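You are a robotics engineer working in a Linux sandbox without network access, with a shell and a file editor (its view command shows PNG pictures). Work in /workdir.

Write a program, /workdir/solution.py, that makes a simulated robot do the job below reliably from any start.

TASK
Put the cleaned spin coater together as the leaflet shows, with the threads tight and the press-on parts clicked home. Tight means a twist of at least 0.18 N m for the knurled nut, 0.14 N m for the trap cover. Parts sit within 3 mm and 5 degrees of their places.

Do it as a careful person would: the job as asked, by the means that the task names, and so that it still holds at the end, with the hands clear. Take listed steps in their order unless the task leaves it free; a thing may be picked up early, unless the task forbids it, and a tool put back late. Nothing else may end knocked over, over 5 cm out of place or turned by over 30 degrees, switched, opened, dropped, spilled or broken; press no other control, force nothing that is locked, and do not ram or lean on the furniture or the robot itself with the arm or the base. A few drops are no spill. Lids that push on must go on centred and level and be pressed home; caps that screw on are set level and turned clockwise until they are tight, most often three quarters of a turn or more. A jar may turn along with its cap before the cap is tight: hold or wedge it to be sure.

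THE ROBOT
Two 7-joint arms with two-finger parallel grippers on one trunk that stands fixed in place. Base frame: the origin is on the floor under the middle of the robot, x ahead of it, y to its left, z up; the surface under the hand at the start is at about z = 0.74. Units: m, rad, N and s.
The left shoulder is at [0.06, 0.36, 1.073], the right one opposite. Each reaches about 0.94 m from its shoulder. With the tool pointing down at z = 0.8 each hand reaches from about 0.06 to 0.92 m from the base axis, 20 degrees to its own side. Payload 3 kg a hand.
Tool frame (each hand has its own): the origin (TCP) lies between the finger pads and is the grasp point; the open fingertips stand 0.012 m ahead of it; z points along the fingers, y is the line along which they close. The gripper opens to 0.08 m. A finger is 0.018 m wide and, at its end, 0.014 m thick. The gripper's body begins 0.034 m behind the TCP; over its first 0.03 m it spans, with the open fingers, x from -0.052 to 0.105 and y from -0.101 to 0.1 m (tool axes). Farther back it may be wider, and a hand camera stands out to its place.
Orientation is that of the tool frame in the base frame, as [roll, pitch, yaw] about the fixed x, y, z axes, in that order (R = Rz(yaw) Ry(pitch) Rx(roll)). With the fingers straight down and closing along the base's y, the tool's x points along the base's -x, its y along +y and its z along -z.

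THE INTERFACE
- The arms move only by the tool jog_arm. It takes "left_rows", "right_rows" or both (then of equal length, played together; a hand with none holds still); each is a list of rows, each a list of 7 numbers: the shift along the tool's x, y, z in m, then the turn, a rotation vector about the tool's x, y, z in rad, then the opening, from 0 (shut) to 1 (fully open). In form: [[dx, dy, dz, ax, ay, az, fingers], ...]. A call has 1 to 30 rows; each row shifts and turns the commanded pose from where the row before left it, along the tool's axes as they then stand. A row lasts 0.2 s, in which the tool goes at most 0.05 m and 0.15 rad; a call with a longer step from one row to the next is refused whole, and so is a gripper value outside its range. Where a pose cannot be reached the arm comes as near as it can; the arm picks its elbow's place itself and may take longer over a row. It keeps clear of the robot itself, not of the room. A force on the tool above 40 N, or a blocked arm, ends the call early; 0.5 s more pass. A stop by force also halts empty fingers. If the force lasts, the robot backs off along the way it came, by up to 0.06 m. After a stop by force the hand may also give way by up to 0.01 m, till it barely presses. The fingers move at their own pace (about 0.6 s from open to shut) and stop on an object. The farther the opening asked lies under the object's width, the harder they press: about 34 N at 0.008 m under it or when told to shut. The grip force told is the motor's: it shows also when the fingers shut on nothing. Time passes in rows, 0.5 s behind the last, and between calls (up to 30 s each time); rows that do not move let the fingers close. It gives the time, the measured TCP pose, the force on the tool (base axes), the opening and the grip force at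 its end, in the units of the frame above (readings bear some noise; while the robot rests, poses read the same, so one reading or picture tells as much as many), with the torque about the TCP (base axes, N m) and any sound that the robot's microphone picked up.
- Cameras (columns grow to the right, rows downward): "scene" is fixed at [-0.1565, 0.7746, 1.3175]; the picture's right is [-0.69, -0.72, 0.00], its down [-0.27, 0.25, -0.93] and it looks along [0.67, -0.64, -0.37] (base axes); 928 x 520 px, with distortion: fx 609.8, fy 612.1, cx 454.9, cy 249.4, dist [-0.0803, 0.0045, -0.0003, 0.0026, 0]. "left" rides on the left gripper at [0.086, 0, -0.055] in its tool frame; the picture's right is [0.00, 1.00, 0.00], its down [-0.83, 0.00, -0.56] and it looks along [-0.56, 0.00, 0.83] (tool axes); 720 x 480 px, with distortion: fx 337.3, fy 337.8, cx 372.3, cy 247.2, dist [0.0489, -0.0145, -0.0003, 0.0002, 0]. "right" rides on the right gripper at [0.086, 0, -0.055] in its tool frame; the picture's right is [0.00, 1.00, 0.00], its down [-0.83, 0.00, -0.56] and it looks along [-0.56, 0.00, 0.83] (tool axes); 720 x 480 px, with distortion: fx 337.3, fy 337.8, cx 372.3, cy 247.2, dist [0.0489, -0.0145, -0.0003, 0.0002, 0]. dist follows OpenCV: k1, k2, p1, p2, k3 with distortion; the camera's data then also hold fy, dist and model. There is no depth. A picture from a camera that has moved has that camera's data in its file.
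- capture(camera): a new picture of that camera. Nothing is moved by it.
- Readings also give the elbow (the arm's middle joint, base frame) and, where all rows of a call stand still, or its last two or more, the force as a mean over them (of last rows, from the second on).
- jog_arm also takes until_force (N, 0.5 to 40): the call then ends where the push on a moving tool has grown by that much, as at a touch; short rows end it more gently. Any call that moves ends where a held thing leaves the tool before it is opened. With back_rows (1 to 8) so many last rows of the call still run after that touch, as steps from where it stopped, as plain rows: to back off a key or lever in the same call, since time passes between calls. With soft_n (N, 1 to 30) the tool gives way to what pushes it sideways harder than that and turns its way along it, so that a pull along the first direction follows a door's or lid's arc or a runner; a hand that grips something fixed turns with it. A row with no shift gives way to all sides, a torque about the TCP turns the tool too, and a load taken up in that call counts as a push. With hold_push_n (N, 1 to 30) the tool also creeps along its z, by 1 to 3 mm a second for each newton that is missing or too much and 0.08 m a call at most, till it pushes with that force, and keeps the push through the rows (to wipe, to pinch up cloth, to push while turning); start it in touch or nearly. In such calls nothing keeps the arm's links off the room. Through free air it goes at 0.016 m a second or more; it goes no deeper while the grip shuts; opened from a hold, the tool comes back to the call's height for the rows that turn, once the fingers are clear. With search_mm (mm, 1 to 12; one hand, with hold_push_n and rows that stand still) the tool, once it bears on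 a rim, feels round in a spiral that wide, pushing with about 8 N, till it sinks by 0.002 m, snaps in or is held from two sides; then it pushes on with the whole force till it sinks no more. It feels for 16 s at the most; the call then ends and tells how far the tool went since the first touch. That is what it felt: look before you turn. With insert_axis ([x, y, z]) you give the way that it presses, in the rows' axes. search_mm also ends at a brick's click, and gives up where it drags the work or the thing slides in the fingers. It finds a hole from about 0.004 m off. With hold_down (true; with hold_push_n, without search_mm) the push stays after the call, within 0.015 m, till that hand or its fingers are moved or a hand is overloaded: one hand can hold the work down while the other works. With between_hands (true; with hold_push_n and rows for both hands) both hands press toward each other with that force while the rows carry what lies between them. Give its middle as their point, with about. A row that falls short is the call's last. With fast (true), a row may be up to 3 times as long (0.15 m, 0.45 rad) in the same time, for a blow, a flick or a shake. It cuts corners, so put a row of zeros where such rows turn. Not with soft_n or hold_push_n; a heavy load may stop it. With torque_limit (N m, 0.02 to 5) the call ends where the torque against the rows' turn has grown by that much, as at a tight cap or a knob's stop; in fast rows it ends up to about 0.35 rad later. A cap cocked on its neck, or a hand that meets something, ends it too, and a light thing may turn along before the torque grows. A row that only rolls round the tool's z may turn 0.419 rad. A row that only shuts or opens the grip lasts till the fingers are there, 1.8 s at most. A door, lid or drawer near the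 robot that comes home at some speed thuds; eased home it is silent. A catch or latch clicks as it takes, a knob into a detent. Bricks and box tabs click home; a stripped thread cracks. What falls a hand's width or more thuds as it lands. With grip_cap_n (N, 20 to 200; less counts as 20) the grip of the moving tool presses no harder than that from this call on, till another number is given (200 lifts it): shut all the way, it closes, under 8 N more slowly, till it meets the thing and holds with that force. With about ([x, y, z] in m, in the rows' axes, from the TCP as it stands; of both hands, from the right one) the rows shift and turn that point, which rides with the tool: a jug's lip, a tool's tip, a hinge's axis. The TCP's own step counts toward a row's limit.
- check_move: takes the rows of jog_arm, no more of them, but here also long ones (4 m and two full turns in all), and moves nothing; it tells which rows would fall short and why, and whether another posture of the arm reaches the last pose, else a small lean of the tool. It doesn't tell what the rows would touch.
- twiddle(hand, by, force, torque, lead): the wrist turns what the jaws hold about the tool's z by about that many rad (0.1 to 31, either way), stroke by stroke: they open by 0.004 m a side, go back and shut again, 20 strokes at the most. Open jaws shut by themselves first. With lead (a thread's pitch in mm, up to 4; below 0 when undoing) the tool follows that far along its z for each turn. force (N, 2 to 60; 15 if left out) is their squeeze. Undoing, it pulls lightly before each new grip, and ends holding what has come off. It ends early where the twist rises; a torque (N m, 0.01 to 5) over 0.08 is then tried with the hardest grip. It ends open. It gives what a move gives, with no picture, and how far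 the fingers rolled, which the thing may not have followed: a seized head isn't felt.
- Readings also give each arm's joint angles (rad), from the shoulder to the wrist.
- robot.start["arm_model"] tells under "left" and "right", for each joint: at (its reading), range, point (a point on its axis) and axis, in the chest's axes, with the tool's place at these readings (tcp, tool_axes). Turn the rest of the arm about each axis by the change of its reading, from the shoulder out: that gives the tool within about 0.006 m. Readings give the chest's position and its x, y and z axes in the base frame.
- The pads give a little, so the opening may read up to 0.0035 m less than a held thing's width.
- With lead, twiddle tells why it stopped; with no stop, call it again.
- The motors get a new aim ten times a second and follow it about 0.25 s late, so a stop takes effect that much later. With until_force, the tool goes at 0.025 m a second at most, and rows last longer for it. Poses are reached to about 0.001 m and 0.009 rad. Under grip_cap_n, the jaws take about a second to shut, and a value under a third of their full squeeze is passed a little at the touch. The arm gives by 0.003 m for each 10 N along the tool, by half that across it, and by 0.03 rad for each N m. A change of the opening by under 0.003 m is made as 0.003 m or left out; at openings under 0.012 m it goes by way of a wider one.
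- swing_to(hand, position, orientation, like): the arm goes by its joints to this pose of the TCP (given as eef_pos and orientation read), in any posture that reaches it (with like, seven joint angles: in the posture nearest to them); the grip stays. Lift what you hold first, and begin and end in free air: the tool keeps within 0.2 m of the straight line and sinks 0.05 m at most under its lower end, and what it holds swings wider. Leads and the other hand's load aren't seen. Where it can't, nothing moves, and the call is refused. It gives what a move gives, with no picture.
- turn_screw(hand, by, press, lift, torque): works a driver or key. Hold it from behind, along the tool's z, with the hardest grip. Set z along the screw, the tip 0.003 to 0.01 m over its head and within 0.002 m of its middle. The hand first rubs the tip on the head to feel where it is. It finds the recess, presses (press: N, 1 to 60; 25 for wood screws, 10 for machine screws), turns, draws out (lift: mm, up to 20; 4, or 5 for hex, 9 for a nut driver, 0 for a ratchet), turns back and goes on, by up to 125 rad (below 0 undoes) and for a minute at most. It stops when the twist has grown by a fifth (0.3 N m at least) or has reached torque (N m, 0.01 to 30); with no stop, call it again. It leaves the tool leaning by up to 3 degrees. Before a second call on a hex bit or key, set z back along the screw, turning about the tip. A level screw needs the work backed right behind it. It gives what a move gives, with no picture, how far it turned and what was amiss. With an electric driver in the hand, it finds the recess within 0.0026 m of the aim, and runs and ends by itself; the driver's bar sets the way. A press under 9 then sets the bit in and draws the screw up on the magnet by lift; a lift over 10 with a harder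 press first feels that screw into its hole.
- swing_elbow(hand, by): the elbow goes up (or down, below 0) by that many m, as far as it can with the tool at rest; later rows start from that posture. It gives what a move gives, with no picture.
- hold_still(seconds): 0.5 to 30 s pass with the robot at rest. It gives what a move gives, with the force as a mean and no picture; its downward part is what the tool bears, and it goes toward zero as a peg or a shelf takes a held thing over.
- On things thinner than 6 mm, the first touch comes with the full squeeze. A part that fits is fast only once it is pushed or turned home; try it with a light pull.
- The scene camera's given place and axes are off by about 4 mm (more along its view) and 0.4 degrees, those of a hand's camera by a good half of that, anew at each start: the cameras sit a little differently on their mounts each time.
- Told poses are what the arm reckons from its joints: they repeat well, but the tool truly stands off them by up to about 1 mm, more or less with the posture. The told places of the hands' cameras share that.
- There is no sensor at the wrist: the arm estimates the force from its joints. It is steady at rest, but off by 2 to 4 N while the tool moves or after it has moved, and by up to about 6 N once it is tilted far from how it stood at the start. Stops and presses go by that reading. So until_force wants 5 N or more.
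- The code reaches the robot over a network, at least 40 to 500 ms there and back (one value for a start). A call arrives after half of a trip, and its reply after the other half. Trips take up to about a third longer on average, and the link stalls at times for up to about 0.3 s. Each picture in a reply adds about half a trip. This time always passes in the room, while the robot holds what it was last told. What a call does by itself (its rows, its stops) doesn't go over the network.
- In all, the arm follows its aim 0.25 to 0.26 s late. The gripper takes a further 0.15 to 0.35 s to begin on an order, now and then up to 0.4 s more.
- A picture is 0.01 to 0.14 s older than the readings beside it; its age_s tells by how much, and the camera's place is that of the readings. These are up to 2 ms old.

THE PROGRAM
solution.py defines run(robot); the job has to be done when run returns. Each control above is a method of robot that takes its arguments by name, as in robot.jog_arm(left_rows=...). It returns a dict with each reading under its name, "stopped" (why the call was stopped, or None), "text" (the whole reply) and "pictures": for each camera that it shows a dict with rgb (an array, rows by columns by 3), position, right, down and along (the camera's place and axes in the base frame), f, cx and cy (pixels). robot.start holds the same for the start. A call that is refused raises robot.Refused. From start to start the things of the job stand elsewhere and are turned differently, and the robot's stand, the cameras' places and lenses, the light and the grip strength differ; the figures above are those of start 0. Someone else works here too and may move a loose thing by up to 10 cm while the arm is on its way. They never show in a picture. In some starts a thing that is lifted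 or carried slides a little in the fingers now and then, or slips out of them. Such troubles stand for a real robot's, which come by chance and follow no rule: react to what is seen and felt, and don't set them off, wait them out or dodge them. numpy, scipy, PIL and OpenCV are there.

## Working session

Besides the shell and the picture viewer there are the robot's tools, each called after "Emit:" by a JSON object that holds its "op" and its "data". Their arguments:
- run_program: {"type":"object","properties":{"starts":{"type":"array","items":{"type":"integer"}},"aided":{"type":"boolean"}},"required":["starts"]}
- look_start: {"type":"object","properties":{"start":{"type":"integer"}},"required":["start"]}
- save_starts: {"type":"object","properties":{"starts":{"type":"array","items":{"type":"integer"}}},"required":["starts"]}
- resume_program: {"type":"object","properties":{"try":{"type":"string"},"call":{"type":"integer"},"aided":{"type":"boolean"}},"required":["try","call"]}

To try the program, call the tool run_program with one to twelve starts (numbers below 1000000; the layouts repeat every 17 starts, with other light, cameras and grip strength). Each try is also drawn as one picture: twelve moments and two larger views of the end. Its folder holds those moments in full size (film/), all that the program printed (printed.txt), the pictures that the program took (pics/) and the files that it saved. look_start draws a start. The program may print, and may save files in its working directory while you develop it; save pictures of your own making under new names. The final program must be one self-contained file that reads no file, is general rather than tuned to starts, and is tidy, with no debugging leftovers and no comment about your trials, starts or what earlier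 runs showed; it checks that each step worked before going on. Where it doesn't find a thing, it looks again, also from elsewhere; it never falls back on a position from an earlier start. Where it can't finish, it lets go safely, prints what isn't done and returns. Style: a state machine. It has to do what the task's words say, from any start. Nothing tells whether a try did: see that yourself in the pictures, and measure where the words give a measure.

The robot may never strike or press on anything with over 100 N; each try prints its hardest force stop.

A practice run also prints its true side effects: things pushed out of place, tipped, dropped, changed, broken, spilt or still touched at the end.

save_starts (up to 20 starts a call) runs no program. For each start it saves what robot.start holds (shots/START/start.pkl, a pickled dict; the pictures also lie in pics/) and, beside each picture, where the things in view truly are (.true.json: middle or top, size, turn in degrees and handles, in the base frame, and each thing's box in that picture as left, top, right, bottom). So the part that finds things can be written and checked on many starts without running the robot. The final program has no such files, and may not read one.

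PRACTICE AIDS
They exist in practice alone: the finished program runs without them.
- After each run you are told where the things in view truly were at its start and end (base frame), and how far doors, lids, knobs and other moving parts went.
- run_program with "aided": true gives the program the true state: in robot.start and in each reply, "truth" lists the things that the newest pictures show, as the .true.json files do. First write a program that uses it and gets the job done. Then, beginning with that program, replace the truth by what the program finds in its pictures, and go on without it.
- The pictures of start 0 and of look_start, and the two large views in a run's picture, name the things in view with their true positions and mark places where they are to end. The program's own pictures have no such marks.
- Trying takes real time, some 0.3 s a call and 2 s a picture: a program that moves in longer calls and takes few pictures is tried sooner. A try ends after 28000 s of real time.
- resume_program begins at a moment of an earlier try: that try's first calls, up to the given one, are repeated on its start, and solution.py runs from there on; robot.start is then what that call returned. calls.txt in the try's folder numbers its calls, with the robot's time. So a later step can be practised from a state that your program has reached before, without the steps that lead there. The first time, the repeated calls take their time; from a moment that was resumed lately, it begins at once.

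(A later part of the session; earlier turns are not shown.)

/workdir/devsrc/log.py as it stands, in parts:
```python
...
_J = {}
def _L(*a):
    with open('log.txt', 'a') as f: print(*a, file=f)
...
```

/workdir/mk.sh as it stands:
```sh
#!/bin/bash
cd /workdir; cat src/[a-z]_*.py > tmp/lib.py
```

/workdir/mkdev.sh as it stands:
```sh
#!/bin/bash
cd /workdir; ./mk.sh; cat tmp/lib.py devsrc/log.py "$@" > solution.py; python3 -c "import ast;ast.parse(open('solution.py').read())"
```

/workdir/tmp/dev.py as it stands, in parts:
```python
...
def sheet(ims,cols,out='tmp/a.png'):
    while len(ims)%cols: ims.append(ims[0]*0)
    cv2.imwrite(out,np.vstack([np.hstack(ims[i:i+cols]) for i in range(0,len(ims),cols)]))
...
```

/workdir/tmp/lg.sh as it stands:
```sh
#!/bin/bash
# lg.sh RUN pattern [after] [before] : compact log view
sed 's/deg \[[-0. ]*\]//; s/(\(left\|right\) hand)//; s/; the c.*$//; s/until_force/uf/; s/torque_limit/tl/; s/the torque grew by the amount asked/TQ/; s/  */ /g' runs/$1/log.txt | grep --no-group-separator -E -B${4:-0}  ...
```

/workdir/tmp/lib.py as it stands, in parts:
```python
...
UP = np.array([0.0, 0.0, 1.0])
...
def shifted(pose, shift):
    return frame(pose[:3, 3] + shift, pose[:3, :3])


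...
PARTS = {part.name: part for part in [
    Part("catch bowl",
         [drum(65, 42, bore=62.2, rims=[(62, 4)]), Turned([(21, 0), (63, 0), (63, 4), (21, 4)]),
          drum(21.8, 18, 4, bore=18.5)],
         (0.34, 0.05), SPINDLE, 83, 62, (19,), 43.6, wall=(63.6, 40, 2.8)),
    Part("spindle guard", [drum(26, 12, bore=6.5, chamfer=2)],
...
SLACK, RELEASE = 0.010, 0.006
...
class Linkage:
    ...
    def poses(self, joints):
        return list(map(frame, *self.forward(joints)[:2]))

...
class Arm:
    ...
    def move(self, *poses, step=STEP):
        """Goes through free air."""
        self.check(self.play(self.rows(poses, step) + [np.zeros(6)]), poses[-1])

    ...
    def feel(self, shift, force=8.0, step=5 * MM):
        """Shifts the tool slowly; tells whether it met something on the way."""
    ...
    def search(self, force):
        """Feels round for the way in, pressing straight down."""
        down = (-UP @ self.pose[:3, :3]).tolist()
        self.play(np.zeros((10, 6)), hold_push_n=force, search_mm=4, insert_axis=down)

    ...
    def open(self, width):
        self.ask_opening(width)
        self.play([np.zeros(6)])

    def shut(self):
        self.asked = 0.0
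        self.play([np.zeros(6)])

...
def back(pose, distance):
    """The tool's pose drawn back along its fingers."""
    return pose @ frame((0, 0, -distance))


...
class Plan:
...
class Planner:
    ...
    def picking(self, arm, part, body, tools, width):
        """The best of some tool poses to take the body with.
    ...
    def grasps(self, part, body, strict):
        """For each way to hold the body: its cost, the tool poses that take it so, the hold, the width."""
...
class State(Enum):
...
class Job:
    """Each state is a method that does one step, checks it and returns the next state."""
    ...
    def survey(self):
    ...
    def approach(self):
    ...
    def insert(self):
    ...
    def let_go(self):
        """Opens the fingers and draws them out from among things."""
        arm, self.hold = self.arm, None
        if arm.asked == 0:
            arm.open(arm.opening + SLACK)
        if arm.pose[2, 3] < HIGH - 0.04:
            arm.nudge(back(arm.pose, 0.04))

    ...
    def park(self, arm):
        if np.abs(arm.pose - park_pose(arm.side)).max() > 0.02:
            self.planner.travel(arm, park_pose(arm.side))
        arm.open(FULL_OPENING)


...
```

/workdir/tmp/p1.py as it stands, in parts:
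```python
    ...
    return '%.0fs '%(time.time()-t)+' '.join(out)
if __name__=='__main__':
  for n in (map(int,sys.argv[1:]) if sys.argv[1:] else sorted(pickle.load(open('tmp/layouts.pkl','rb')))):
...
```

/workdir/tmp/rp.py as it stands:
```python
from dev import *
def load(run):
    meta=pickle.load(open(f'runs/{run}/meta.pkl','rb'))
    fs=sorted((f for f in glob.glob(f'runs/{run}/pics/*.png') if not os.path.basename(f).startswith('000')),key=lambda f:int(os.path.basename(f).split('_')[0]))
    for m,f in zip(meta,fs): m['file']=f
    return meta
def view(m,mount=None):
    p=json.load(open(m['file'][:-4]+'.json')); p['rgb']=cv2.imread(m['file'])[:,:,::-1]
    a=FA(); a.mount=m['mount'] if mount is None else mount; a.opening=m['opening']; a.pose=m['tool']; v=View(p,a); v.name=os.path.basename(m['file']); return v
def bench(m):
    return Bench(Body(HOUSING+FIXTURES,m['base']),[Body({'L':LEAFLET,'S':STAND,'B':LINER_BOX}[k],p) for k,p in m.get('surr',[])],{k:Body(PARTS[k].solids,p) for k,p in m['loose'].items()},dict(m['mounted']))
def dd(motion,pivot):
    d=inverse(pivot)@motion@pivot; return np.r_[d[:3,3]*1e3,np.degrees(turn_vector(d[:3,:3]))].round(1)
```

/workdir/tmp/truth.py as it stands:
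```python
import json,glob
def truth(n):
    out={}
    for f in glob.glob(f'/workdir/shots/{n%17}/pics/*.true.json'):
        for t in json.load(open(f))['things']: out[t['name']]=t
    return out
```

```bash
cd /workdir; W=200 tmp/lg.sh 020_start4 '^FAILED' 0 8 | grep -v APPROACH; echo; W=200 tmp/lg.sh 020_start9 '^(toppled (trap|post|syringe head)|FAILED)' 0 4 | grep -E 'hold|topp|FAIL|play'; grep -c . runs/020_start4/calls.txt; grep -n "left the tool" runs/*/log.txt | cut -c1-200
```

```text
toppled bronze element [ 0.7 -0.3] from 42.89860255939249
 fit refit d [0.8 0.4 0. ] sup 0.69 n 74
GRASP trap cover t=386 call=205 pic=47
 play {'uf': 8.0} 6 F [ 1.5 -1.4 -0.8] Mz 0.19 op 46.7 
 fit refit d [ 0.1 0. -0.2] sup 0.50 n 230
 fit refit d [-0.3 -0.1 0. ] sup 0.56 n 117
 play {} 5 foot 60.1 off [102.4 25.1] F [ 1.5 -0.9 -3.1] Mz 0.17 op 0.0 row 5 : the held thing left the tool
FAILED trap cover stopped in row 5 : the held thing left the tool
 play {'uf': 25} 3 F [ 0.7 -2.7 -2.1] Mz -0.10 op 12.0 
 fit refit d [-0.1 0.1 0. ] sup 0.81 n 171
GRASP post sleeve t=412 call=219 pic=50
 play {'uf': 8.0} 7 F [-2.2 -0.3 0.7] Mz -0.15 op 35.4 
 fit refit d [ 0.2 -0.2 0.7] sup 0.71 n 343
 fit refit d [0.1 0.1 0. ] sup 0.53 n 142
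 play {} 5 foot 61.2 off [-162.5 -29.1] F [-2.5 -0.5 -2.5] Mz -0.21 op 0.0 row 5 : the held thing left the tool
FAILED post sleeve stopped in row 5 : the held thing left the tool
 fit refit d [-0.5 0.3 0. ] sup 0.74 n 127
GRASP syringe head t=494 call=267 pic=59
 play {'uf': 8.0} 7 F [ 0. -2. 0.9] Mz 0.11 op 39.3 
 fit refit d [-0. -0. -0.2] sup 0.68 n 256
 fit refit d [-0.7 0.8 0. ] sup 0.61 n 99
 hold [-12. -0.3 11.5] op 27.6 gf 28.1
 play {} 5 foot 42.4 off [ -74.2 -381.3] F [ 2.1 -0.2 -0.5] Mz 0.00 op 0.0 row 5 : the held thing left the tool
FAILED syringe head stopped in row 5 : the held thing left the tool

 play {'uf': 8.0} 6 F [0.6 0.2 1.6] Mz 0.02 op 27.7 row 3 : TOUCH
FAILED bronze element something is in the fingers' way
 hold [-29.4 -0.3 28.1] op 35.6 gf 43.3
toppled trap cover [ 0.6 -0.3] from 42.89860255939249
 play {'uf': 8.0} 7 F [1. 0.5 1. ] Mz 0.03 op 34.6 
 hold [-44.5 0.3 44.3] op 23.2 gf 43.4
toppled post sleeve [ 0.5 -0.1] from 42.89860255939249
 play {'uf': 8.0} 6 F [-1. 0.1 -0.7] Mz 0.07 op 38.5 
 hold [-11.4 -0.2 12.2] op 27.9 gf 42.8
toppled syringe head [ 0.7 -0.1] from 42.89860255939249
360
runs/017_start36/log.txt:322:    play {} 5 foot 59.9 off [  25.7 -520.5] F [ 2.9 -2.  -2.2] Mz 0.03 op 0.0  row 5 (right hand): the held thing left the tool; the commanded pose is now the 
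runs/017_start36/log.txt:323:  !!NOTE medium chuck grasp stopped in row 5 (right hand): the held thing left the tool; the commanded pose is now the measured one
runs/017_start39/log.txt:21:    play {} 5 foot 60.1 off [-135.5  235.1] F [ 0.   0.  -0.6] Mz 0.05 op 33.0  row 5 (left hand): the held thing left the tool; the commanded pose is now the  
runs/017_start39/log.txt:22:  !!NOTE catch bowl grasp stopped in row 5 (left hand): the held thing left the tool; the commanded pose is now the measured one
runs/019_start62/log.txt:289:    play {} 5 foot 59.9 off [ 122.6 -131.2] F [-0.1 -0.1 -0.1] Mz -0.02 op 0.0  row 5 (right hand): the held thing left the tool; the commanded pose is now the 
runs/019_start62/log.txt:290:  !!NOTE medium chuck grasp stopped in row 5 (right hand): the held thing left the tool; the commanded pose is now the measured one
runs/020_start3/log.txt:18:    play {'until_force': 35} 5  F [-1.4 -0.3 -1.7] Mz -0.02 op 0.0  row 5 (right hand): the held thing left the tool; the commanded pose is now the 
runs/020_start4/log.txt:62:    play {} 5 foot 60.1 off [102.4  25.1] F [ 1.5 -0.9 -3.1] Mz 0.17 op 0.0  row 5 (right hand): the held thing left the tool; the commanded pose is now the 
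runs/020_start4/log.txt:63:FAILED trap cover stopped in row 5 (right hand): the held thing left the tool; the commanded pose is now the measured one
runs/020_start4/log.txt:71:    play {} 5 foot 61.2 off [-162.5  -29.1] F [-2.5 -0.5 -2.5] Mz -0.21 op 0.0  row 5 (left hand): the held thing left the tool; the commanded pose is now the  
runs/020_start4/log.txt:72:FAILED post sleeve stopped in row 5 (left hand): the held thing left the tool; the commanded pose is now the measured one
runs/020_start4/log.txt:97:    play {} 5 foot 42.4 off [ -74.2 -381.3] F [ 2.1 -0.2 -0.5] Mz 0.00 op 0.0  row 5 (left hand): the held thing left the tool; the commanded pose is now the  
runs/020_start4/log.txt:98:FAILED syringe head stopped in row 5 (left hand): the held thing left the tool; the commanded pose is now the measured one
```

```bash
cd /workdir; cat > tmp/tt.py <<'EOF'
from rp import *
import sys
def truths(M):
    out={}
    for m in M:
        tr=m['truth']; tr=tr['things'] if isinstance(tr,dict) else tr
        for x in tr or []: out[x['name']]=x
    return out
if __name__=='__main__':
  for r in sys.argv[1:]:
    M=load(r); a,b=truths(M[:18]),truths(M[-18:]); print(r,len(M))
    for k in b:
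        if k in a and (np.linalg.norm(np.subtract(a[k]['centre'],b[k]['centre']))>.002): print('  ',k,a[k]['centre'],'->',b[k]['centre'],'tilt',b[k]['tilt'],'yaw',b[k]['yaw'],b[k]['size'])
EOF
python tmp/tt.py 020_start4 020_start9; grep -B8 "left the tool" runs/017_start36/log.txt runs/019_start62/log.txt | grep -E "plan|fit" | cut -c1-170; cat tmp/v.py
```

```text
020_start4 82
020_start9 77
runs/017_start36/log.txt-    plan right tilt 15 room 7.0 final True q [-0.1  0.7 -0.   1.6 -0.   1.1 -0.1] cpu 1
runs/017_start36/log.txt-    fit refit d [-0.9  0.3  0. ] deg [0. 0. 0.] sup 0.82 n 322
runs/017_start36/log.txt-    fit refit d [ 0.1 -0.  -0.3] deg [0. 0. 0.] sup 0.79 n 659
runs/017_start36/log.txt-    fit refit d [ 0.  -0.4  0. ] deg [0. 0. 0.] sup 0.78 n 275
runs/019_start62/log.txt-    plan right tilt 15 room 7.0 medium chuck final True q [ 0.6  1.  -0.1  1.2 -0.2  0.9 -1.8] cpu 1
runs/019_start62/log.txt-    fit refit d [-0.6 -1.2  0. ] deg [0. 0. 0.] sup 0.88 n 322
runs/019_start62/log.txt-    fit refit d [ 0.  -0.1  0.1] deg [0. 0. 0.] sup 0.84 n 659
runs/019_start62/log.txt-    fit refit d [-0.1 -0.2  0. ] deg [0. 0. 0.] sup 0.79 n 272
# v.py RUN n1,n2,.. cols width : contact sheet of raw pics by number
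from rp import *
import sys
run=sys.argv[1]; meta=load(run); ims=[]
for n in sys.argv[2].split(','):
    im=cv2.imread(meta[int(n)-1]['file']); w=int(sys.argv[4]); im=cv2.resize(im,(w,w*2//3),interpolation=cv2.INTER_AREA); cv2.putText(im,n+' '+meta[int(n)-1]['state'],(5,15),0,.5,(0,255,255)); ims.append(im)
c=int(sys.argv[3]); ims+=[ims[0]*0]*(-len(ims)%c)
cv2.imwrite('tmp/a.png',np.vstack([np.hstack(ims[i:i+c]) for i in range(0,len(ims),c)]))
```

```bash
cd /workdir; cat tmp/tr.py; python - <<'EOF'
import sys; sys.path.insert(0,'tmp')
from rp import *
M=load('020_start4'); print([len(m['truth']) if m['truth'] else m['truth'] for m in M]); print(M[-1]['truth'] and M[-1]['truth'][:2]); print(M[5]['truth'] and M[5]['truth'][:1])
EOF
ls runs/020_start4/pics | tail -5
```

```text
# tr.py RUN name : truth changes of a thing
import pickle,sys
m=pickle.load(open(f'/workdir/runs/{sys.argv[1]}/meta.pkl','rb')); last=None
for x in m:
    tr=x['truth'] or []; tr=tr['things'] if isinstance(tr,dict) else tr
    for t in tr:
        if t['name']==sys.argv[2] and (t['centre'],t['tilt'])!=last: last=(t['centre'],t['tilt']); print(x['n'],x['state'],t['centre'],t['tilt'],t['foot_top_z'])
[16, 16, 16, 16, 16, 16, 16, 16, 16, 16, 16, 16, 16, 16, 16, 16, 16, 16, 16, 16, 16, 16, 16, 16, 16, 16, 16, 16, 16, 16, 16, 16, 16, 16, 16, 16, 16, 16, 16, 16, 16, 16, 16, 16, 16, 16, 16, 16, 16, 16, 16, 16, 16, 16, 16, [], [], [], [], [], [], [], [], [], [], [], [], [], [], [], [], [], [], [], [], [], [], [], [], [], [], []]
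[]
[{'name': 'coater base', 'centre': [0.585, 0.091, 0.842], 'size': [0.28, 0.18, 0.204], 'yaw': -90.0, 'tilt': 0, 'foot_top_z': [0.74, 0.943]}]
395_left.png
398_left.json
398_left.png
401_left.json
401_left.png
```

```bash
cd /workdir; python tmp/v.py 020_start4 49,50,52,53,61,62 3 480
```

```text
(no output)
```

View /workdir/tmp/a.png

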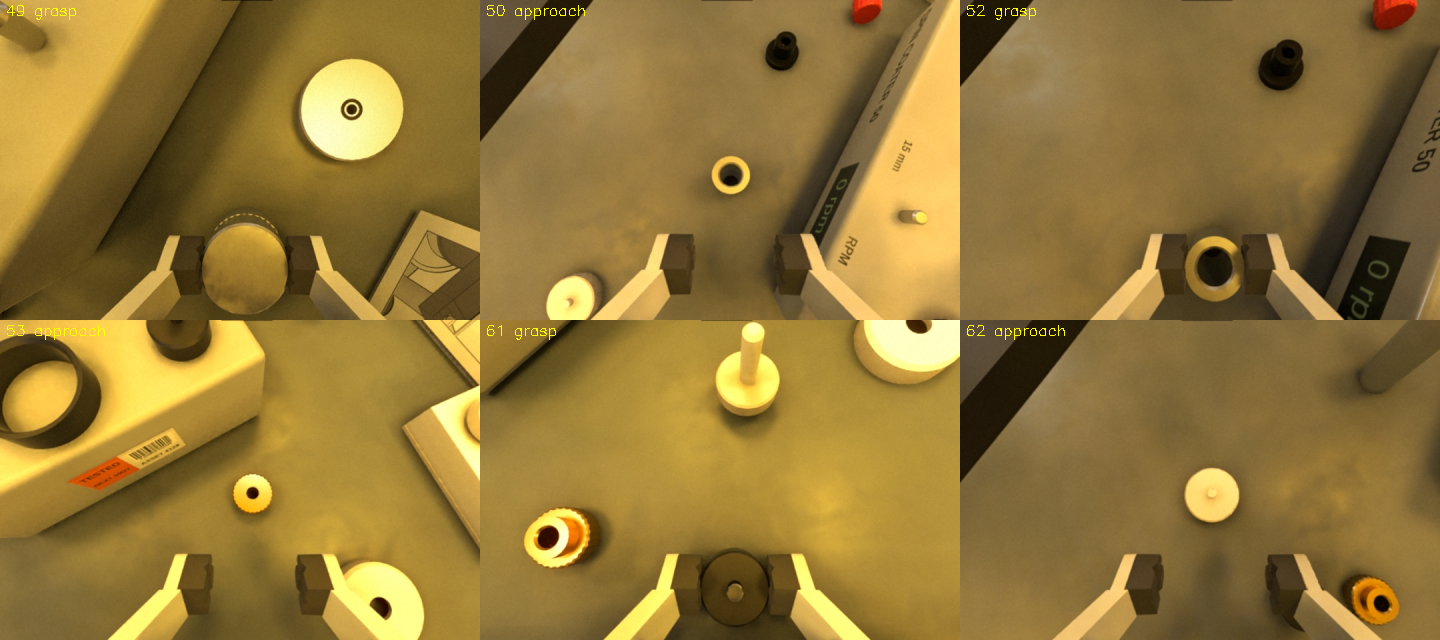

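```bash
cd /workdir; python - <<'EOF'
import glob,re
for f in sorted(glob.glob('runs/01[4-9]*/log.txt')):
    L=open(f).read().split('\n'); out=[]; part=tilt=gf=None; n=0; last=''
    for i,l in enumerate(L):
        if l.startswith('GRASP'): part=' '.join(l.split()[1:3]); n+=1
        if 'plan ' in l and 'tilt' in l: tilt=re.search(r'tilt (\S+)',l).group(1)
        if ' gf ' in l: gf=l.split()[-1]
        if 'left the tool' in l and 'play' in l: out.append(f'#{n} {part}({tilt}):OUT')
        if 'fit has_slid' in l:
            if 'fit has_slid' in last: out.append(f'#{n} {part}({tilt}):'+re.sub(r' +',' ',l.split('has_slid d')[1].split(' n ')[0]))
        last=l
    if n: print(f.split('/')[1],n,gf,' | '.join(out)[:600])
EOF
```

```text
014_start1 20 40.9 
014_start8 4 33.0 
015_start13 19 39.9 #13 medium chuck(15): [ 0.3 -0.8 -0.2] deg [-0. -0.3 -0. ] sup 0.83
015_start8 4 33.3 
017_start34 12 40.0 #5 splash ring(0): [0.2 0. 0.6] deg [-0. 0.1 0. ] sup 0.69
017_start36 14 39.0 #10 vent cap(0): [-1.7 0. 0.6] deg [ 0. -1.7 -0. ] sup 0.30 | #14 medium chuck(15):OUT
017_start39 12 28.7 #1 catch bowl(0):OUT
017_start41 16 31.3 
018_start65 21 28.1 #2 spindle guard(0): [-0. -0.6 -0.9] deg [-0. -0.1 -0. ] sup 0.70 | #5 splash ring(0): [-0.5 -0. -0. ] deg [-0. -0. 0.] sup 0.65 | #10 vent cap(15): [0.6 0.6 0.7] deg [-0. -0.5 0. ] sup 0.46
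019_start51 8 32.2 
019_start52 18 43.3 #1 catch bowl(0): [-0.3 -0.7 -0.3] deg [-0. -0.1 0. ] sup 0.62 | #9 bronze element(0): [-0.3 0.4 -0.3] deg [-0. 0.1 -0. ] sup 0.60
019_start55 20 26.2 #5 splash ring(0): [ 0.5 -0. -0.1] deg [-0. -0. 0.] sup 0.66 | #15 dispense arm(15): [-3.1 0.2 3.7] deg [ 0. -0.1 0. ] sup 0.35 | #15 dispense arm(15): [ 2.5 -0.2 -2.8] deg [-0. 0.3 0. ] sup 0.65 | #20 syringe head(0): [0.2 0.3 1.1] deg [ 0. -1.7 0. ] sup 0.63
019_start57 19 36.5 #8 waste jar(15): [-1.2 -0.6 0.4] deg [0. 0.1 0. ] sup 0.62
019_start61 20 29.1 #4 fragment adapter(0): [-2.8 0.5 1.2] deg [-0. -1.5 0. ] sup 0.62 | #5 splash ring(0): [-0.7 0.1 0.2] deg [ 0. 0.2 -0. ] sup 0.69 | #11 trap cover(0): [-0.7 -0.3 -0.3] deg [-0. -0.9 -0. ] sup 0.72
019_start62 13 32.6 #13 medium chuck(15):OUT
019_start63 18 38.3 #15 dispense arm(0): [ 1.1 -0.3 -1.2] deg [-0. 0.8 -0. ] sup 0.49
019_start67 19 41.3 #10 vent cap(0): [ 0.5 0.1 -0.7] deg [ 0. -0.5 0. ] sup 0.35
```

```bash
cd /workdir; cat > devsrc/x2.py <<'EOF'

def _boot(robot):
    j = Job(robot); st = State.SURVEY
    while st is not State.CHOOSE: st = getattr(j, st.name.lower())()
    return j
def run(robot):
    j = _boot(robot); b, pl = j.bench, j.planner
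    for name, tilts in (('medium chuck', (0, 15, -15, 25)), ('large chuck', (0, 15, 35)), ('trap cover', (0, 25, 45)), ('post sleeve', (0, 25, 45)), ('syringe head', (0, 25, 45)), ('waste jar', (0, 45)), ('knurled nut', (15, 45)), ('fragment adapter', (15, 35))):
        part = j.part = PARTS[name]
        try:
            for want in tilts:
                plan = None
                for cost, tools, hold, width in pl.grasps(part, b.loose[name], False):
                    if abs(np.degrees(np.arcsin(tools[0][2, 0])) - want) < 1:
                        for arm in j.arms[::-1]:
                            pick = not plan and pl.picking(arm, part, b.loose[name], tools, width)
                            if pick and pick.room > .003: plan = Plan(0, arm, pick, width, None)
                if not plan: _L('RES', name, want, 'no way'); continue
                j.plan = plan
                if j.approach() is not State.GRASP: _L('RES', name, want, 'moved'); continue
                arm = j.arm; tool = plan.pick.poses[0]; arm.move(back(tool, .03), step=.02); arm.feel((tool - arm.pose)[:3, 3]); ops = []
                for k in range(3):
                    arm.shut(); ops.append(arm.opening); low = arm.pose
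                    try: arm.move(shifted(low, .06 * UP), step=.02); ops.append(arm.opening); arm.move(shifted(low, .0005 * UP), step=.02)
                    except Setback: _L('RES', name, want, 'LOST at', k, np.array(ops) * 1e3, 'z %.0f' % ((arm.pose - low)[2, 3] * 1e3)); raise
                    arm.open(plan.width + SLACK); arm.move(low)
                _L('RES', name, want, np.array(ops) * 1e3); arm.move(back(arm.pose, .065), step=.02)
        except Setback as e: _L('RES', name, str(e)[:40]); j.let_go()
    j.surveys = 0; j.survey(); j.park(j.arm)
    _pickle.dump(_J.get('meta'), open('meta.pkl', 'wb'))
EOF
./mkdev.sh devsrc/x2.py && python -c "import solution"
```

```text
(no output)
```

Emit:
{"op": "run_program", "data": {"starts": [4,55,36,67]}}

```text
start 4: the program ran to its end; ended at 883 s after 539 calls; force stops 0; side effects: none; picture: runs/021_start4/film.png
truly, at the start (base frame, m): coater base middle [0.585, 0.091, 0.842], turned -90.0 degrees; catch bowl middle [0.522, 0.338, 0.761], turned -80.0 degrees; spindle guard middle [0.668, -0.196, 0.746], turned -84.0 degrees; fragment adapter middle [0.76, 0.099, 0.745], turned 75.0 degrees; splash ring middle [0.833, 0.272, 0.759], turned -107.0 degrees; coater lid middle [0.591, 0.567, 0.753], turned -155.0 degrees; post sleeve middle [0.422, 0.015, 0.769], turned 135.0 degrees; dispense arm middle [0.803, 0.457, 0.748], turned 164.0 degrees; syringe filter middle [0.781, -0.136, 0.766], turned -96.0 degrees; bronze element middle [0.723, -0.071, 0.752], turned -19.0 degrees; waste jar middle [0.597, -0.267, 0.765], turned -76.0 degrees; medium chuck middle [0.448, 0.126, 0.751], turned -51.0 degrees; small chuck middle [0.37, -0.199, 0.751], turned 50.0 degrees; large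 chuck middle [0.554, -0.143, 0.751], turned 88.0 degrees; knurled nut middle [0.638, -0.099, 0.748], turned 111.0 degrees; resist syringe middle [0.558, -0.341, 0.751], turned -31.0 degrees
truly, at the end (base frame, m): coater base middle [0.585, 0.091, 0.842], turned -90.0 degrees; catch bowl middle [0.522, 0.338, 0.761], turned -80.0 degrees; spindle guard middle [0.668, -0.196, 0.746], turned -84.0 degrees; fragment adapter middle [0.759, 0.1, 0.745], turned 75.0 degrees; splash ring middle [0.833, 0.272, 0.759], turned -107.0 degrees; coater lid middle [0.591, 0.567, 0.753], turned -155.0 degrees; post sleeve middle [0.424, 0.016, 0.769], turned 135.0 degrees; dispense arm middle [0.803, 0.457, 0.748], turned 164.0 degrees; syringe filter middle [0.781, -0.136, 0.766], turned -96.0 degrees; bronze element middle [0.723, -0.071, 0.752], turned -19.0 degrees; waste jar middle [0.597, -0.267, 0.765], turned -76.0 degrees; medium chuck middle [0.423, 0.191, 0.751], turned -51.0 degrees; small chuck middle [0.37, -0.199, 0.751], turned 50.0 degrees; large chuck middle [0.554, -0.143, 0.751], turned 87.0 degrees; knurled nut middle [0.637, -0.1, 0.748], turned 118.0 degrees; resist syringe middle [0.558, -0.341, 0.751], turned -31.0 degrees

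start 55: the program ran to its end; ended at 908 s after 597 calls; force stops 0; side effects: none; picture: runs/021_start55/film.png
truly, at the start (base frame, m): coater base middle [0.585, 0.091, 0.842], turned -90.0 degrees; catch bowl middle [0.522, 0.339, 0.761], turned -80.0 degrees; spindle guard middle [0.668, -0.196, 0.746], turned -84.0 degrees; fragment adapter middle [0.76, 0.1, 0.745], turned 75.0 degrees; splash ring middle [0.833, 0.272, 0.759], turned -107.0 degrees; coater lid middle [0.591, 0.567, 0.753], turned -155.0 degrees; post sleeve middle [0.422, 0.015, 0.769], turned 135.0 degrees; dispense arm middle [0.803, 0.457, 0.748], turned 164.0 degrees; syringe filter middle [0.781, -0.136, 0.766], turned -96.0 degrees; bronze element middle [0.723, -0.071, 0.752], turned -19.0 degrees; waste jar middle [0.597, -0.267, 0.765], turned -76.0 degrees; medium chuck middle [0.448, 0.126, 0.751], turned -51.0 degrees; large chuck middle [0.554, -0.143, 0.751], turned 88.0 degrees; knurled nut middle [0.638, -0.098, 0.748], turned 111.0 degrees; resist syringe middle [0.558, -0.341, 0.751], turned -31.0 degrees; trap cover middle [0.745, 0.006, 0.761], turned 142.0 degrees
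truly, at the end (base frame, m): coater base middle [0.585, 0.091, 0.842], turned -90.0 degrees; catch bowl middle [0.522, 0.339, 0.761], turned -80.0 degrees; spindle guard middle [0.668, -0.196, 0.746], turned -84.0 degrees; fragment adapter middle [0.76, 0.1, 0.745], turned 75.0 degrees; splash ring middle [0.833, 0.272, 0.759], turned -107.0 degrees; coater lid middle [0.591, 0.567, 0.753], turned -155.0 degrees; post sleeve middle [0.423, 0.012, 0.769], turned 135.0 degrees; dispense arm middle [0.803, 0.457, 0.748], turned 164.0 degrees; syringe filter middle [0.781, -0.136, 0.766], turned -96.0 degrees; bronze element middle [0.723, -0.071, 0.752], turned -19.0 degrees; waste jar middle [0.599, -0.267, 0.765], turned -75.0 degrees; medium chuck middle [0.449, 0.122, 0.751], turned -54.0 degrees; small chuck middle [0.37, -0.199, 0.751], turned 50.0 degrees; large chuck middle [0.557, -0.143, 0.751], turned 87.0 degrees; knurled nut middle [0.637, -0.099, 0.748], turned 112.0 degrees; resist syringe middle [0.558, -0.341, 0.751], turned -31.0 degrees

start 36: the program ran to its end; ended at 648 s after 483 calls; force stops 0; side effects: none; picture: runs/021_start36/film.png
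truly, at the start (base frame, m): coater base middle [0.597, 0.159, 0.842], turned -94.0 degrees; catch bowl middle [0.577, 0.428, 0.761], turned -126.0 degrees; spindle guard middle [0.445, -0.064, 0.746], turned 63.0 degrees; fragment adapter middle [0.391, 0.161, 0.745], turned 59.0 degrees; splash ring middle [0.855, 0.271, 0.759], turned 45.0 degrees; coater lid middle [0.528, 0.63, 0.753], turned 158.0 degrees; post sleeve middle [0.655, -0.23, 0.769], turned -13.0 degrees; dispense arm middle [0.718, 0.528, 0.748], turned 105.0 degrees; syringe filter middle [0.672, -0.066, 0.762], turned -59.0 degrees; bronze element middle [0.729, 0.009, 0.752], turned -117.0 degrees; waste jar middle [0.648, -0.133, 0.765], turned -30.0 degrees; medium chuck middle [0.682, -0.412, 0.751], turned -172.0 degrees; small chuck middle [0.462, -0.307, 0.751], turned 51.0 degrees; large chuck middle [0.373, -0.246, 0.751], turned -125.0 degrees; knurled nut middle [0.512, -0.117, 0.748], turned -74.0 degrees; resist syringe middle [0.528, -0.204, 0.751], turned -18.0 degrees
truly, at the end (base frame, m): coater base middle [0.597, 0.159, 0.842], turned -94.0 degrees; catch bowl middle [0.577, 0.428, 0.761], turned -126.0 degrees; spindle guard middle [0.445, -0.064, 0.746], turned 63.0 degrees; fragment adapter middle [0.389, 0.162, 0.745], turned 59.0 degrees; splash ring middle [0.855, 0.271, 0.759], turned 45.0 degrees; coater lid middle [0.528, 0.63, 0.753], turned 158.0 degrees; post sleeve middle [0.685, -0.249, 0.752], turned 53.0 degrees; dispense arm middle [0.718, 0.528, 0.748], turned 105.0 degrees; syringe filter middle [0.672, -0.066, 0.762], turned -59.0 degrees; bronze element middle [0.729, 0.009, 0.752], turned -117.0 degrees; waste jar middle [0.65, -0.133, 0.765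], turned -30.0 degrees; medium chuck middle [0.69, -0.334, 0.751], turned 169.0 degrees; small chuck middle [0.462, -0.307, 0.751], turned 51.0 degrees; large chuck middle [0.4, -0.263, 0.765], turned -148.0 degrees; knurled nut middle [0.51, -0.118, 0.748], turned -77.0 degrees; resist syringe middle [0.528, -0.204, 0.751], turned -18.0 degrees

start 67: the program ran to its end; ended at 912 s after 628 calls; force stops 1, the hardest at 40 N; side effects: none; picture: runs/021_start67/film.png
truly, at the start (base frame, m): coater base middle [0.43, 0.042, 0.842], turned 15.0 degrees; catch bowl middle [0.479, 0.322, 0.761], turned 87.0 degrees; spindle guard middle [0.54, -0.138, 0.746], turned 29.0 degrees; fragment adapter middle [0.667, -0.164, 0.745], turned -100.0 degrees; splash ring middle [0.888, 0.172, 0.759], turned 104.0 degrees; coater lid middle [0.666, 0.438, 0.753], turned -56.0 degrees; post sleeve middle [0.693, -0.437, 0.769], turned 103.0 degrees; dispense arm middle [0.523, 0.486, 0.748], turned -97.0 degrees; syringe filter middle [0.763, 0.13, 0.762], turned -43.0 degrees; bronze element middle [0.438, -0.165, 0.752], turned 58.0 degrees; waste jar middle [0.343, -0.129, 0.765], turned 123.0 degrees; medium chuck middle [0.675, -0.278, 0.751], turned -76.0 degrees; small chuck middle [0.708, 0.024, 0.751], turned 16.0 degrees; large chuck middle [0.567, -0.355, 0.751], turned 4.0 degrees; knurled nut middle [0.408, -0.334, 0.748], turned -57.0 degrees; resist syringe middle [0.748, -0.04, 0.751], turned -40.0 degrees
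truly, at the end (base frame, m): coater base middle [0.43, 0.042, 0.842], turned 15.0 degrees; catch bowl middle [0.479, 0.322, 0.761], turned 87.0 degrees; spindle guard middle [0.54, -0.138, 0.746], turned 29.0 degrees; fragment adapter middle [0.665, -0.164, 0.745], turned -100.0 degrees; splash ring middle [0.888, 0.172, 0.759], turned 104.0 degrees; coater lid middle [0.666, 0.438, 0.753], turned -56.0 degrees; post sleeve middle [0.694, -0.44, 0.769], turned 105.0 degrees; dispense arm middle [0.523, 0.486, 0.748], turned -97.0 degrees; syringe filter middle [0.763, 0.13, 0.762], turned -43.0 degrees; bronze element middle [0.438, -0.165, 0.752], turned 58.0 degrees; waste jar middle [0.342, -0.129, 0.765], turned 123.0 degrees; medium chuck middle [0.68, -0.278, 0.751], turned -72.0 degrees; small chuck middle [0.708, 0.024, 0.751], turned 16.0 degrees; large chuck middle [0.567, -0.355, 0.751], turned 5.0 degrees; knurled nut middle [0.41, -0.337, 0.748], turned -59.0 degrees; resist syringe middle [0.748, -0.04, 0.751], turned -40.0 degrees
```

```bash
cd /workdir; for s in 4 55 36 67; do echo == $s; tmp/lg.sh 021_start$s '^RES' | sed 's/RES [a-z]* //' | tr '\n' '|' ; echo; done; tmp/lg.sh 021_start67 'exceed|above 40|force' 1 2 | head -12
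```

```text
== 4
chuck 0 [0. 0. 0. 0. 0. 0.]|chuck it is not where it was seen|chuck 0 [48.5 48.5 48.8 48.8 48.5 48.5]|chuck 15 [48.5 48.5 48.3 48.3 48.3 48.3]|chuck 35 [48.8 48.8 48.8 48.8 48.8 48.8]|cover 0 [36.6 36.6 36.3 36.3 36.3 36.1]|cover 25 [36.1 36.1 36.1 36.1 36.1 36.1]|cover 45 no way|sleeve 0 [23.7 23.7 23.7 23.7 23.7 23.7]|sleeve 25 [24.2 24.2 24.2 24.2 24.2 24.2]|sleeve 45 [23.2 23.2 23.2 23.2 23.2 23.2]|head 0 [27.8 27.8 27.8 27.8 28.1 28.1]|head 25 [28.1 28.1 28.1 28.1 28.1 28.1]|head 45 [27.8 27.8 27.8 27.8 27.8 27.8]|jar 0 [38.9 38.9 38.9 38.9 38.9 38.9]|jar 45 [39.1 39.1 39.1 39.1 38.9 38.9]|nut 15 [26. 26. 26. 26. 25.8 25.8]|nut 45 [25.8 25.8 25.5 25.5 25.3 25.3]|adapter 15 [56.6 56.6 56.6 56.6 56.6 56.6]|adapter 35 no way|
== 55
chuck 0 [30.7 30.7 30.7 30.7 30.7 30.7]|chuck 15 [30.7 30.7 30.5 30.5 30.5 30.5]|chuck -15 [30.7 30.7 30.7 30.7 30.7 30.7]|chuck 25 [30.5 30.5 30.5 30.5 30.5 30.5]|chuck 0 [48.5 48.5 48.5 48.5 48.5 48.5]|chuck 15 [48.5 48.5 48.5 48.5 48.5 48.5]|chuck 35 [48.8 48.8 48.8 48.8 48.8 48.8]|cover 0 [36.5 36.5 36.5 36.5 36.5 36.5]|cover 25 [36.2 36.2 36.2 36.2 36.2 36.2]|cover 45 no way|sleeve 0 [24. 23.8 23.8 23.8 23.8 23.8]|sleeve 25 [24.3 24.3 24.3 24.3 24. 24. ]|sleeve 45 [23.5 23.5 23.5 23.5 23.5 23.5]|head 0 [28. 28. 28. 28. 28. 28.]|head 25 [28. 28. 28. 28. 28. 28.]|head 45 [28. 28. 28. 28. 28. 28.]|jar 0 [39. 39. 39. 39. 39. 39.]|jar 45 [39. 39. 39. 39. 39. 39.]|nut 15 [26. 26. 26. 26. 26. 26.]|nut 45 [26. 26. 26. 26. 25.7 25.7]|adapter 15 [56.5 56.5 56.5 56.5 56.5 56.5]|adapter 35 no way|
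== 36
chuck 0 LOST at 2 [30.4 30.4 30.4 30.4 30.4] z 61|chuck stopped in row 5 : the held |chuck 0 LOST at 0 [48.3] z 60|chuck stopped in row 5 : the held |cover 0 [35.7 35.7 35.7 35.7 35.7 35.7]|cover 25 [35.7 35.7 35.7 35.7 35.7 35.7]|cover 45 [35.7 35.7 35.7 35.7 35.7 35.7]|sleeve 0 [23.9 23.9 23.9 23.9 24.3 24.3]|sleeve 25 LOST at 0 [23.9] z 60|sleeve stopped in row 4 : the held |head 0 [27.7 27.7 27.7 27.7 27.7 27.7]|head 25 [27.7 27.7 27.7 27.7 27.7 27.7]|head 45 [27.7 27.7 27.7 27.7 27.7 27.7]|jar 0 [38.8 38.8 39.1 39.1 38.8 38.8]|jar 45 [38.8 38.8 38.8 38.8 38.8 38.8]|nut 15 [25.1 25.1 25.1 25.1 25.1 25.1]|nut 45 [25.1 25.1 25.1 25.1 25.1 25.1]|adapter 15 [56.2 56.2 56.2 56.2 56.2 56.2]|adapter 35 [56.6 56.6 56.6 56.6 56.6 56.6]|
== 67
chuck 0 [30.8 30.8 30.4 30.4 30.4 30.4]|chuck 15 [30.4 30.4 30.8 30.8 30.8 30.8]|chuck -15 [30.8 30.8 30.8 30.8 30.4 30.4]|chuck 25 [30.4 30.4 30.4 30.4 30.4 30.4]|chuck 0 [48.6 48.6 48.6 48.6 48.6 48.6]|chuck 15 [48.6 48.6 48.6 48.6 48.6 48.6]|chuck 35 [48.6 48.6 48.6 48.6 48.6 48.6]|cover 0 [35.3 35.3 35.3 35.3 35.3 35.3]|cover 25 [36.1 36.1 36.1 36.1 36.1 36.1]|cover 45 [35.3 35.3 35.3 35.7 35.3 35.3]|sleeve 0 [23.9 23.9 23.9 23.9 23.9 23.9]|sleeve 25 [23.6 23.6 23.6 23.6 23.2 23.2]|sleeve 45 [23.9 23.9 23.9 23.9 23.9 23.9]|head 0 [28.1 28.1 28.1 28.1 28.1 28.1]|head 25 [28.1 28.1 27.7 27.7 27.7 27.7]|head 45 [27.7 27.7 27.7 27.7 27.7 27.7]|jar 0 [38.8 38.8 38.8 38.8 38.8 38.8]|jar 45 [38.8 38.8 38.8 38.8 38.8 38.8]|nut 15 [25.5 25.5 25.1 25.1 25.1 25.1]|nut 45 [25.8 25.8 25.8 25.8 25.8 25.8]|adapter 15 [56.2 56.2 56.2 56.2 56.2 56.2]|adapter 35 LOST at 1 [55.5 55.5 55.9 55.9] z -0|adapter stopped in row 4 : the force|
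 fit refit d [-0.2 0.2 0. ] sup 0.87 n 152
 play {'uf': 8.0} 7 F [-2. 1.5 0.6] Mz 0.21 op 67.3 
 play {} 4 F [-1.4 3. 1.4] Mz 0.29 op 55.9 row 4 : the force on the tool passed its limit at 40 N (the reading 
RES fragment adapter 35 LOST at 1 [55.5 55.5 55.9 55.9] z -0
RES fragment adapter stopped in row 4 : the force
 play {'uf': 25} 3 F [-0.9 2.3 -1. ] Mz 0.14 op 65.7 
```

```bash
cd /workdir
ls runs/006_start9/pics | grep png | tr '\n' ' ' | cut -c1-900
```

```text
000_left.png 000_right.png 000_scene.png 006_left.png 011_left.png 017_right.png 032_left.png 037_left.png 043_right.png 058_left.png 063_left.png 068_right.png 082_left.png 087_left.png 092_right.png 105_left.png 110_left.png 115_right.png 128_right.png 132_right.png 137_left.png 150_right.png 154_right.png 159_left.png 171_right.png 176_right.png 180_left.png 193_right.png 197_right.png 202_left.png 214_right.png 218_right.png 222_left.png 234_left.png 239_left.png 243_right.png 255_right.png 259_right.png 264_left.png 275_right.png 280_right.png 284_left.png 296_right.png 300_right.png 305_left.png 316_right.png 321_right.png 330_right.png 334_right.png 339_left.png 350_right.png 354_right.png 359_left.png 370_right.png 375_right.png 379_left.png 390_left.png 395_left.png 399_right.png 
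```

```bash
cd /workdir; python - <<'EOF'
import sys; sys.path.insert(0,'tmp')
from dev import *
ns='017_right 043_right 068_right 092_right 115_right 137_left 159_left 180_left 202_left 222_left 243_right 264_left 284_left 305_left 339_left 359_left 379_left 399_right'.split()
ims=[]
for n in ns:
    im=cv2.imread(f'runs/006_start9/pics/{n}.png'); c=im[130:370,240:500]; c=((c/np.percentile(c,99)).clip(0,1)**.6*255).astype('u1'); c=c.copy(); cv2.putText(c,n,(3,12),0,.45,(0,255,0)); ims.append(c)
sheet(ims,6)
EOF
```

```text
(no output)
```

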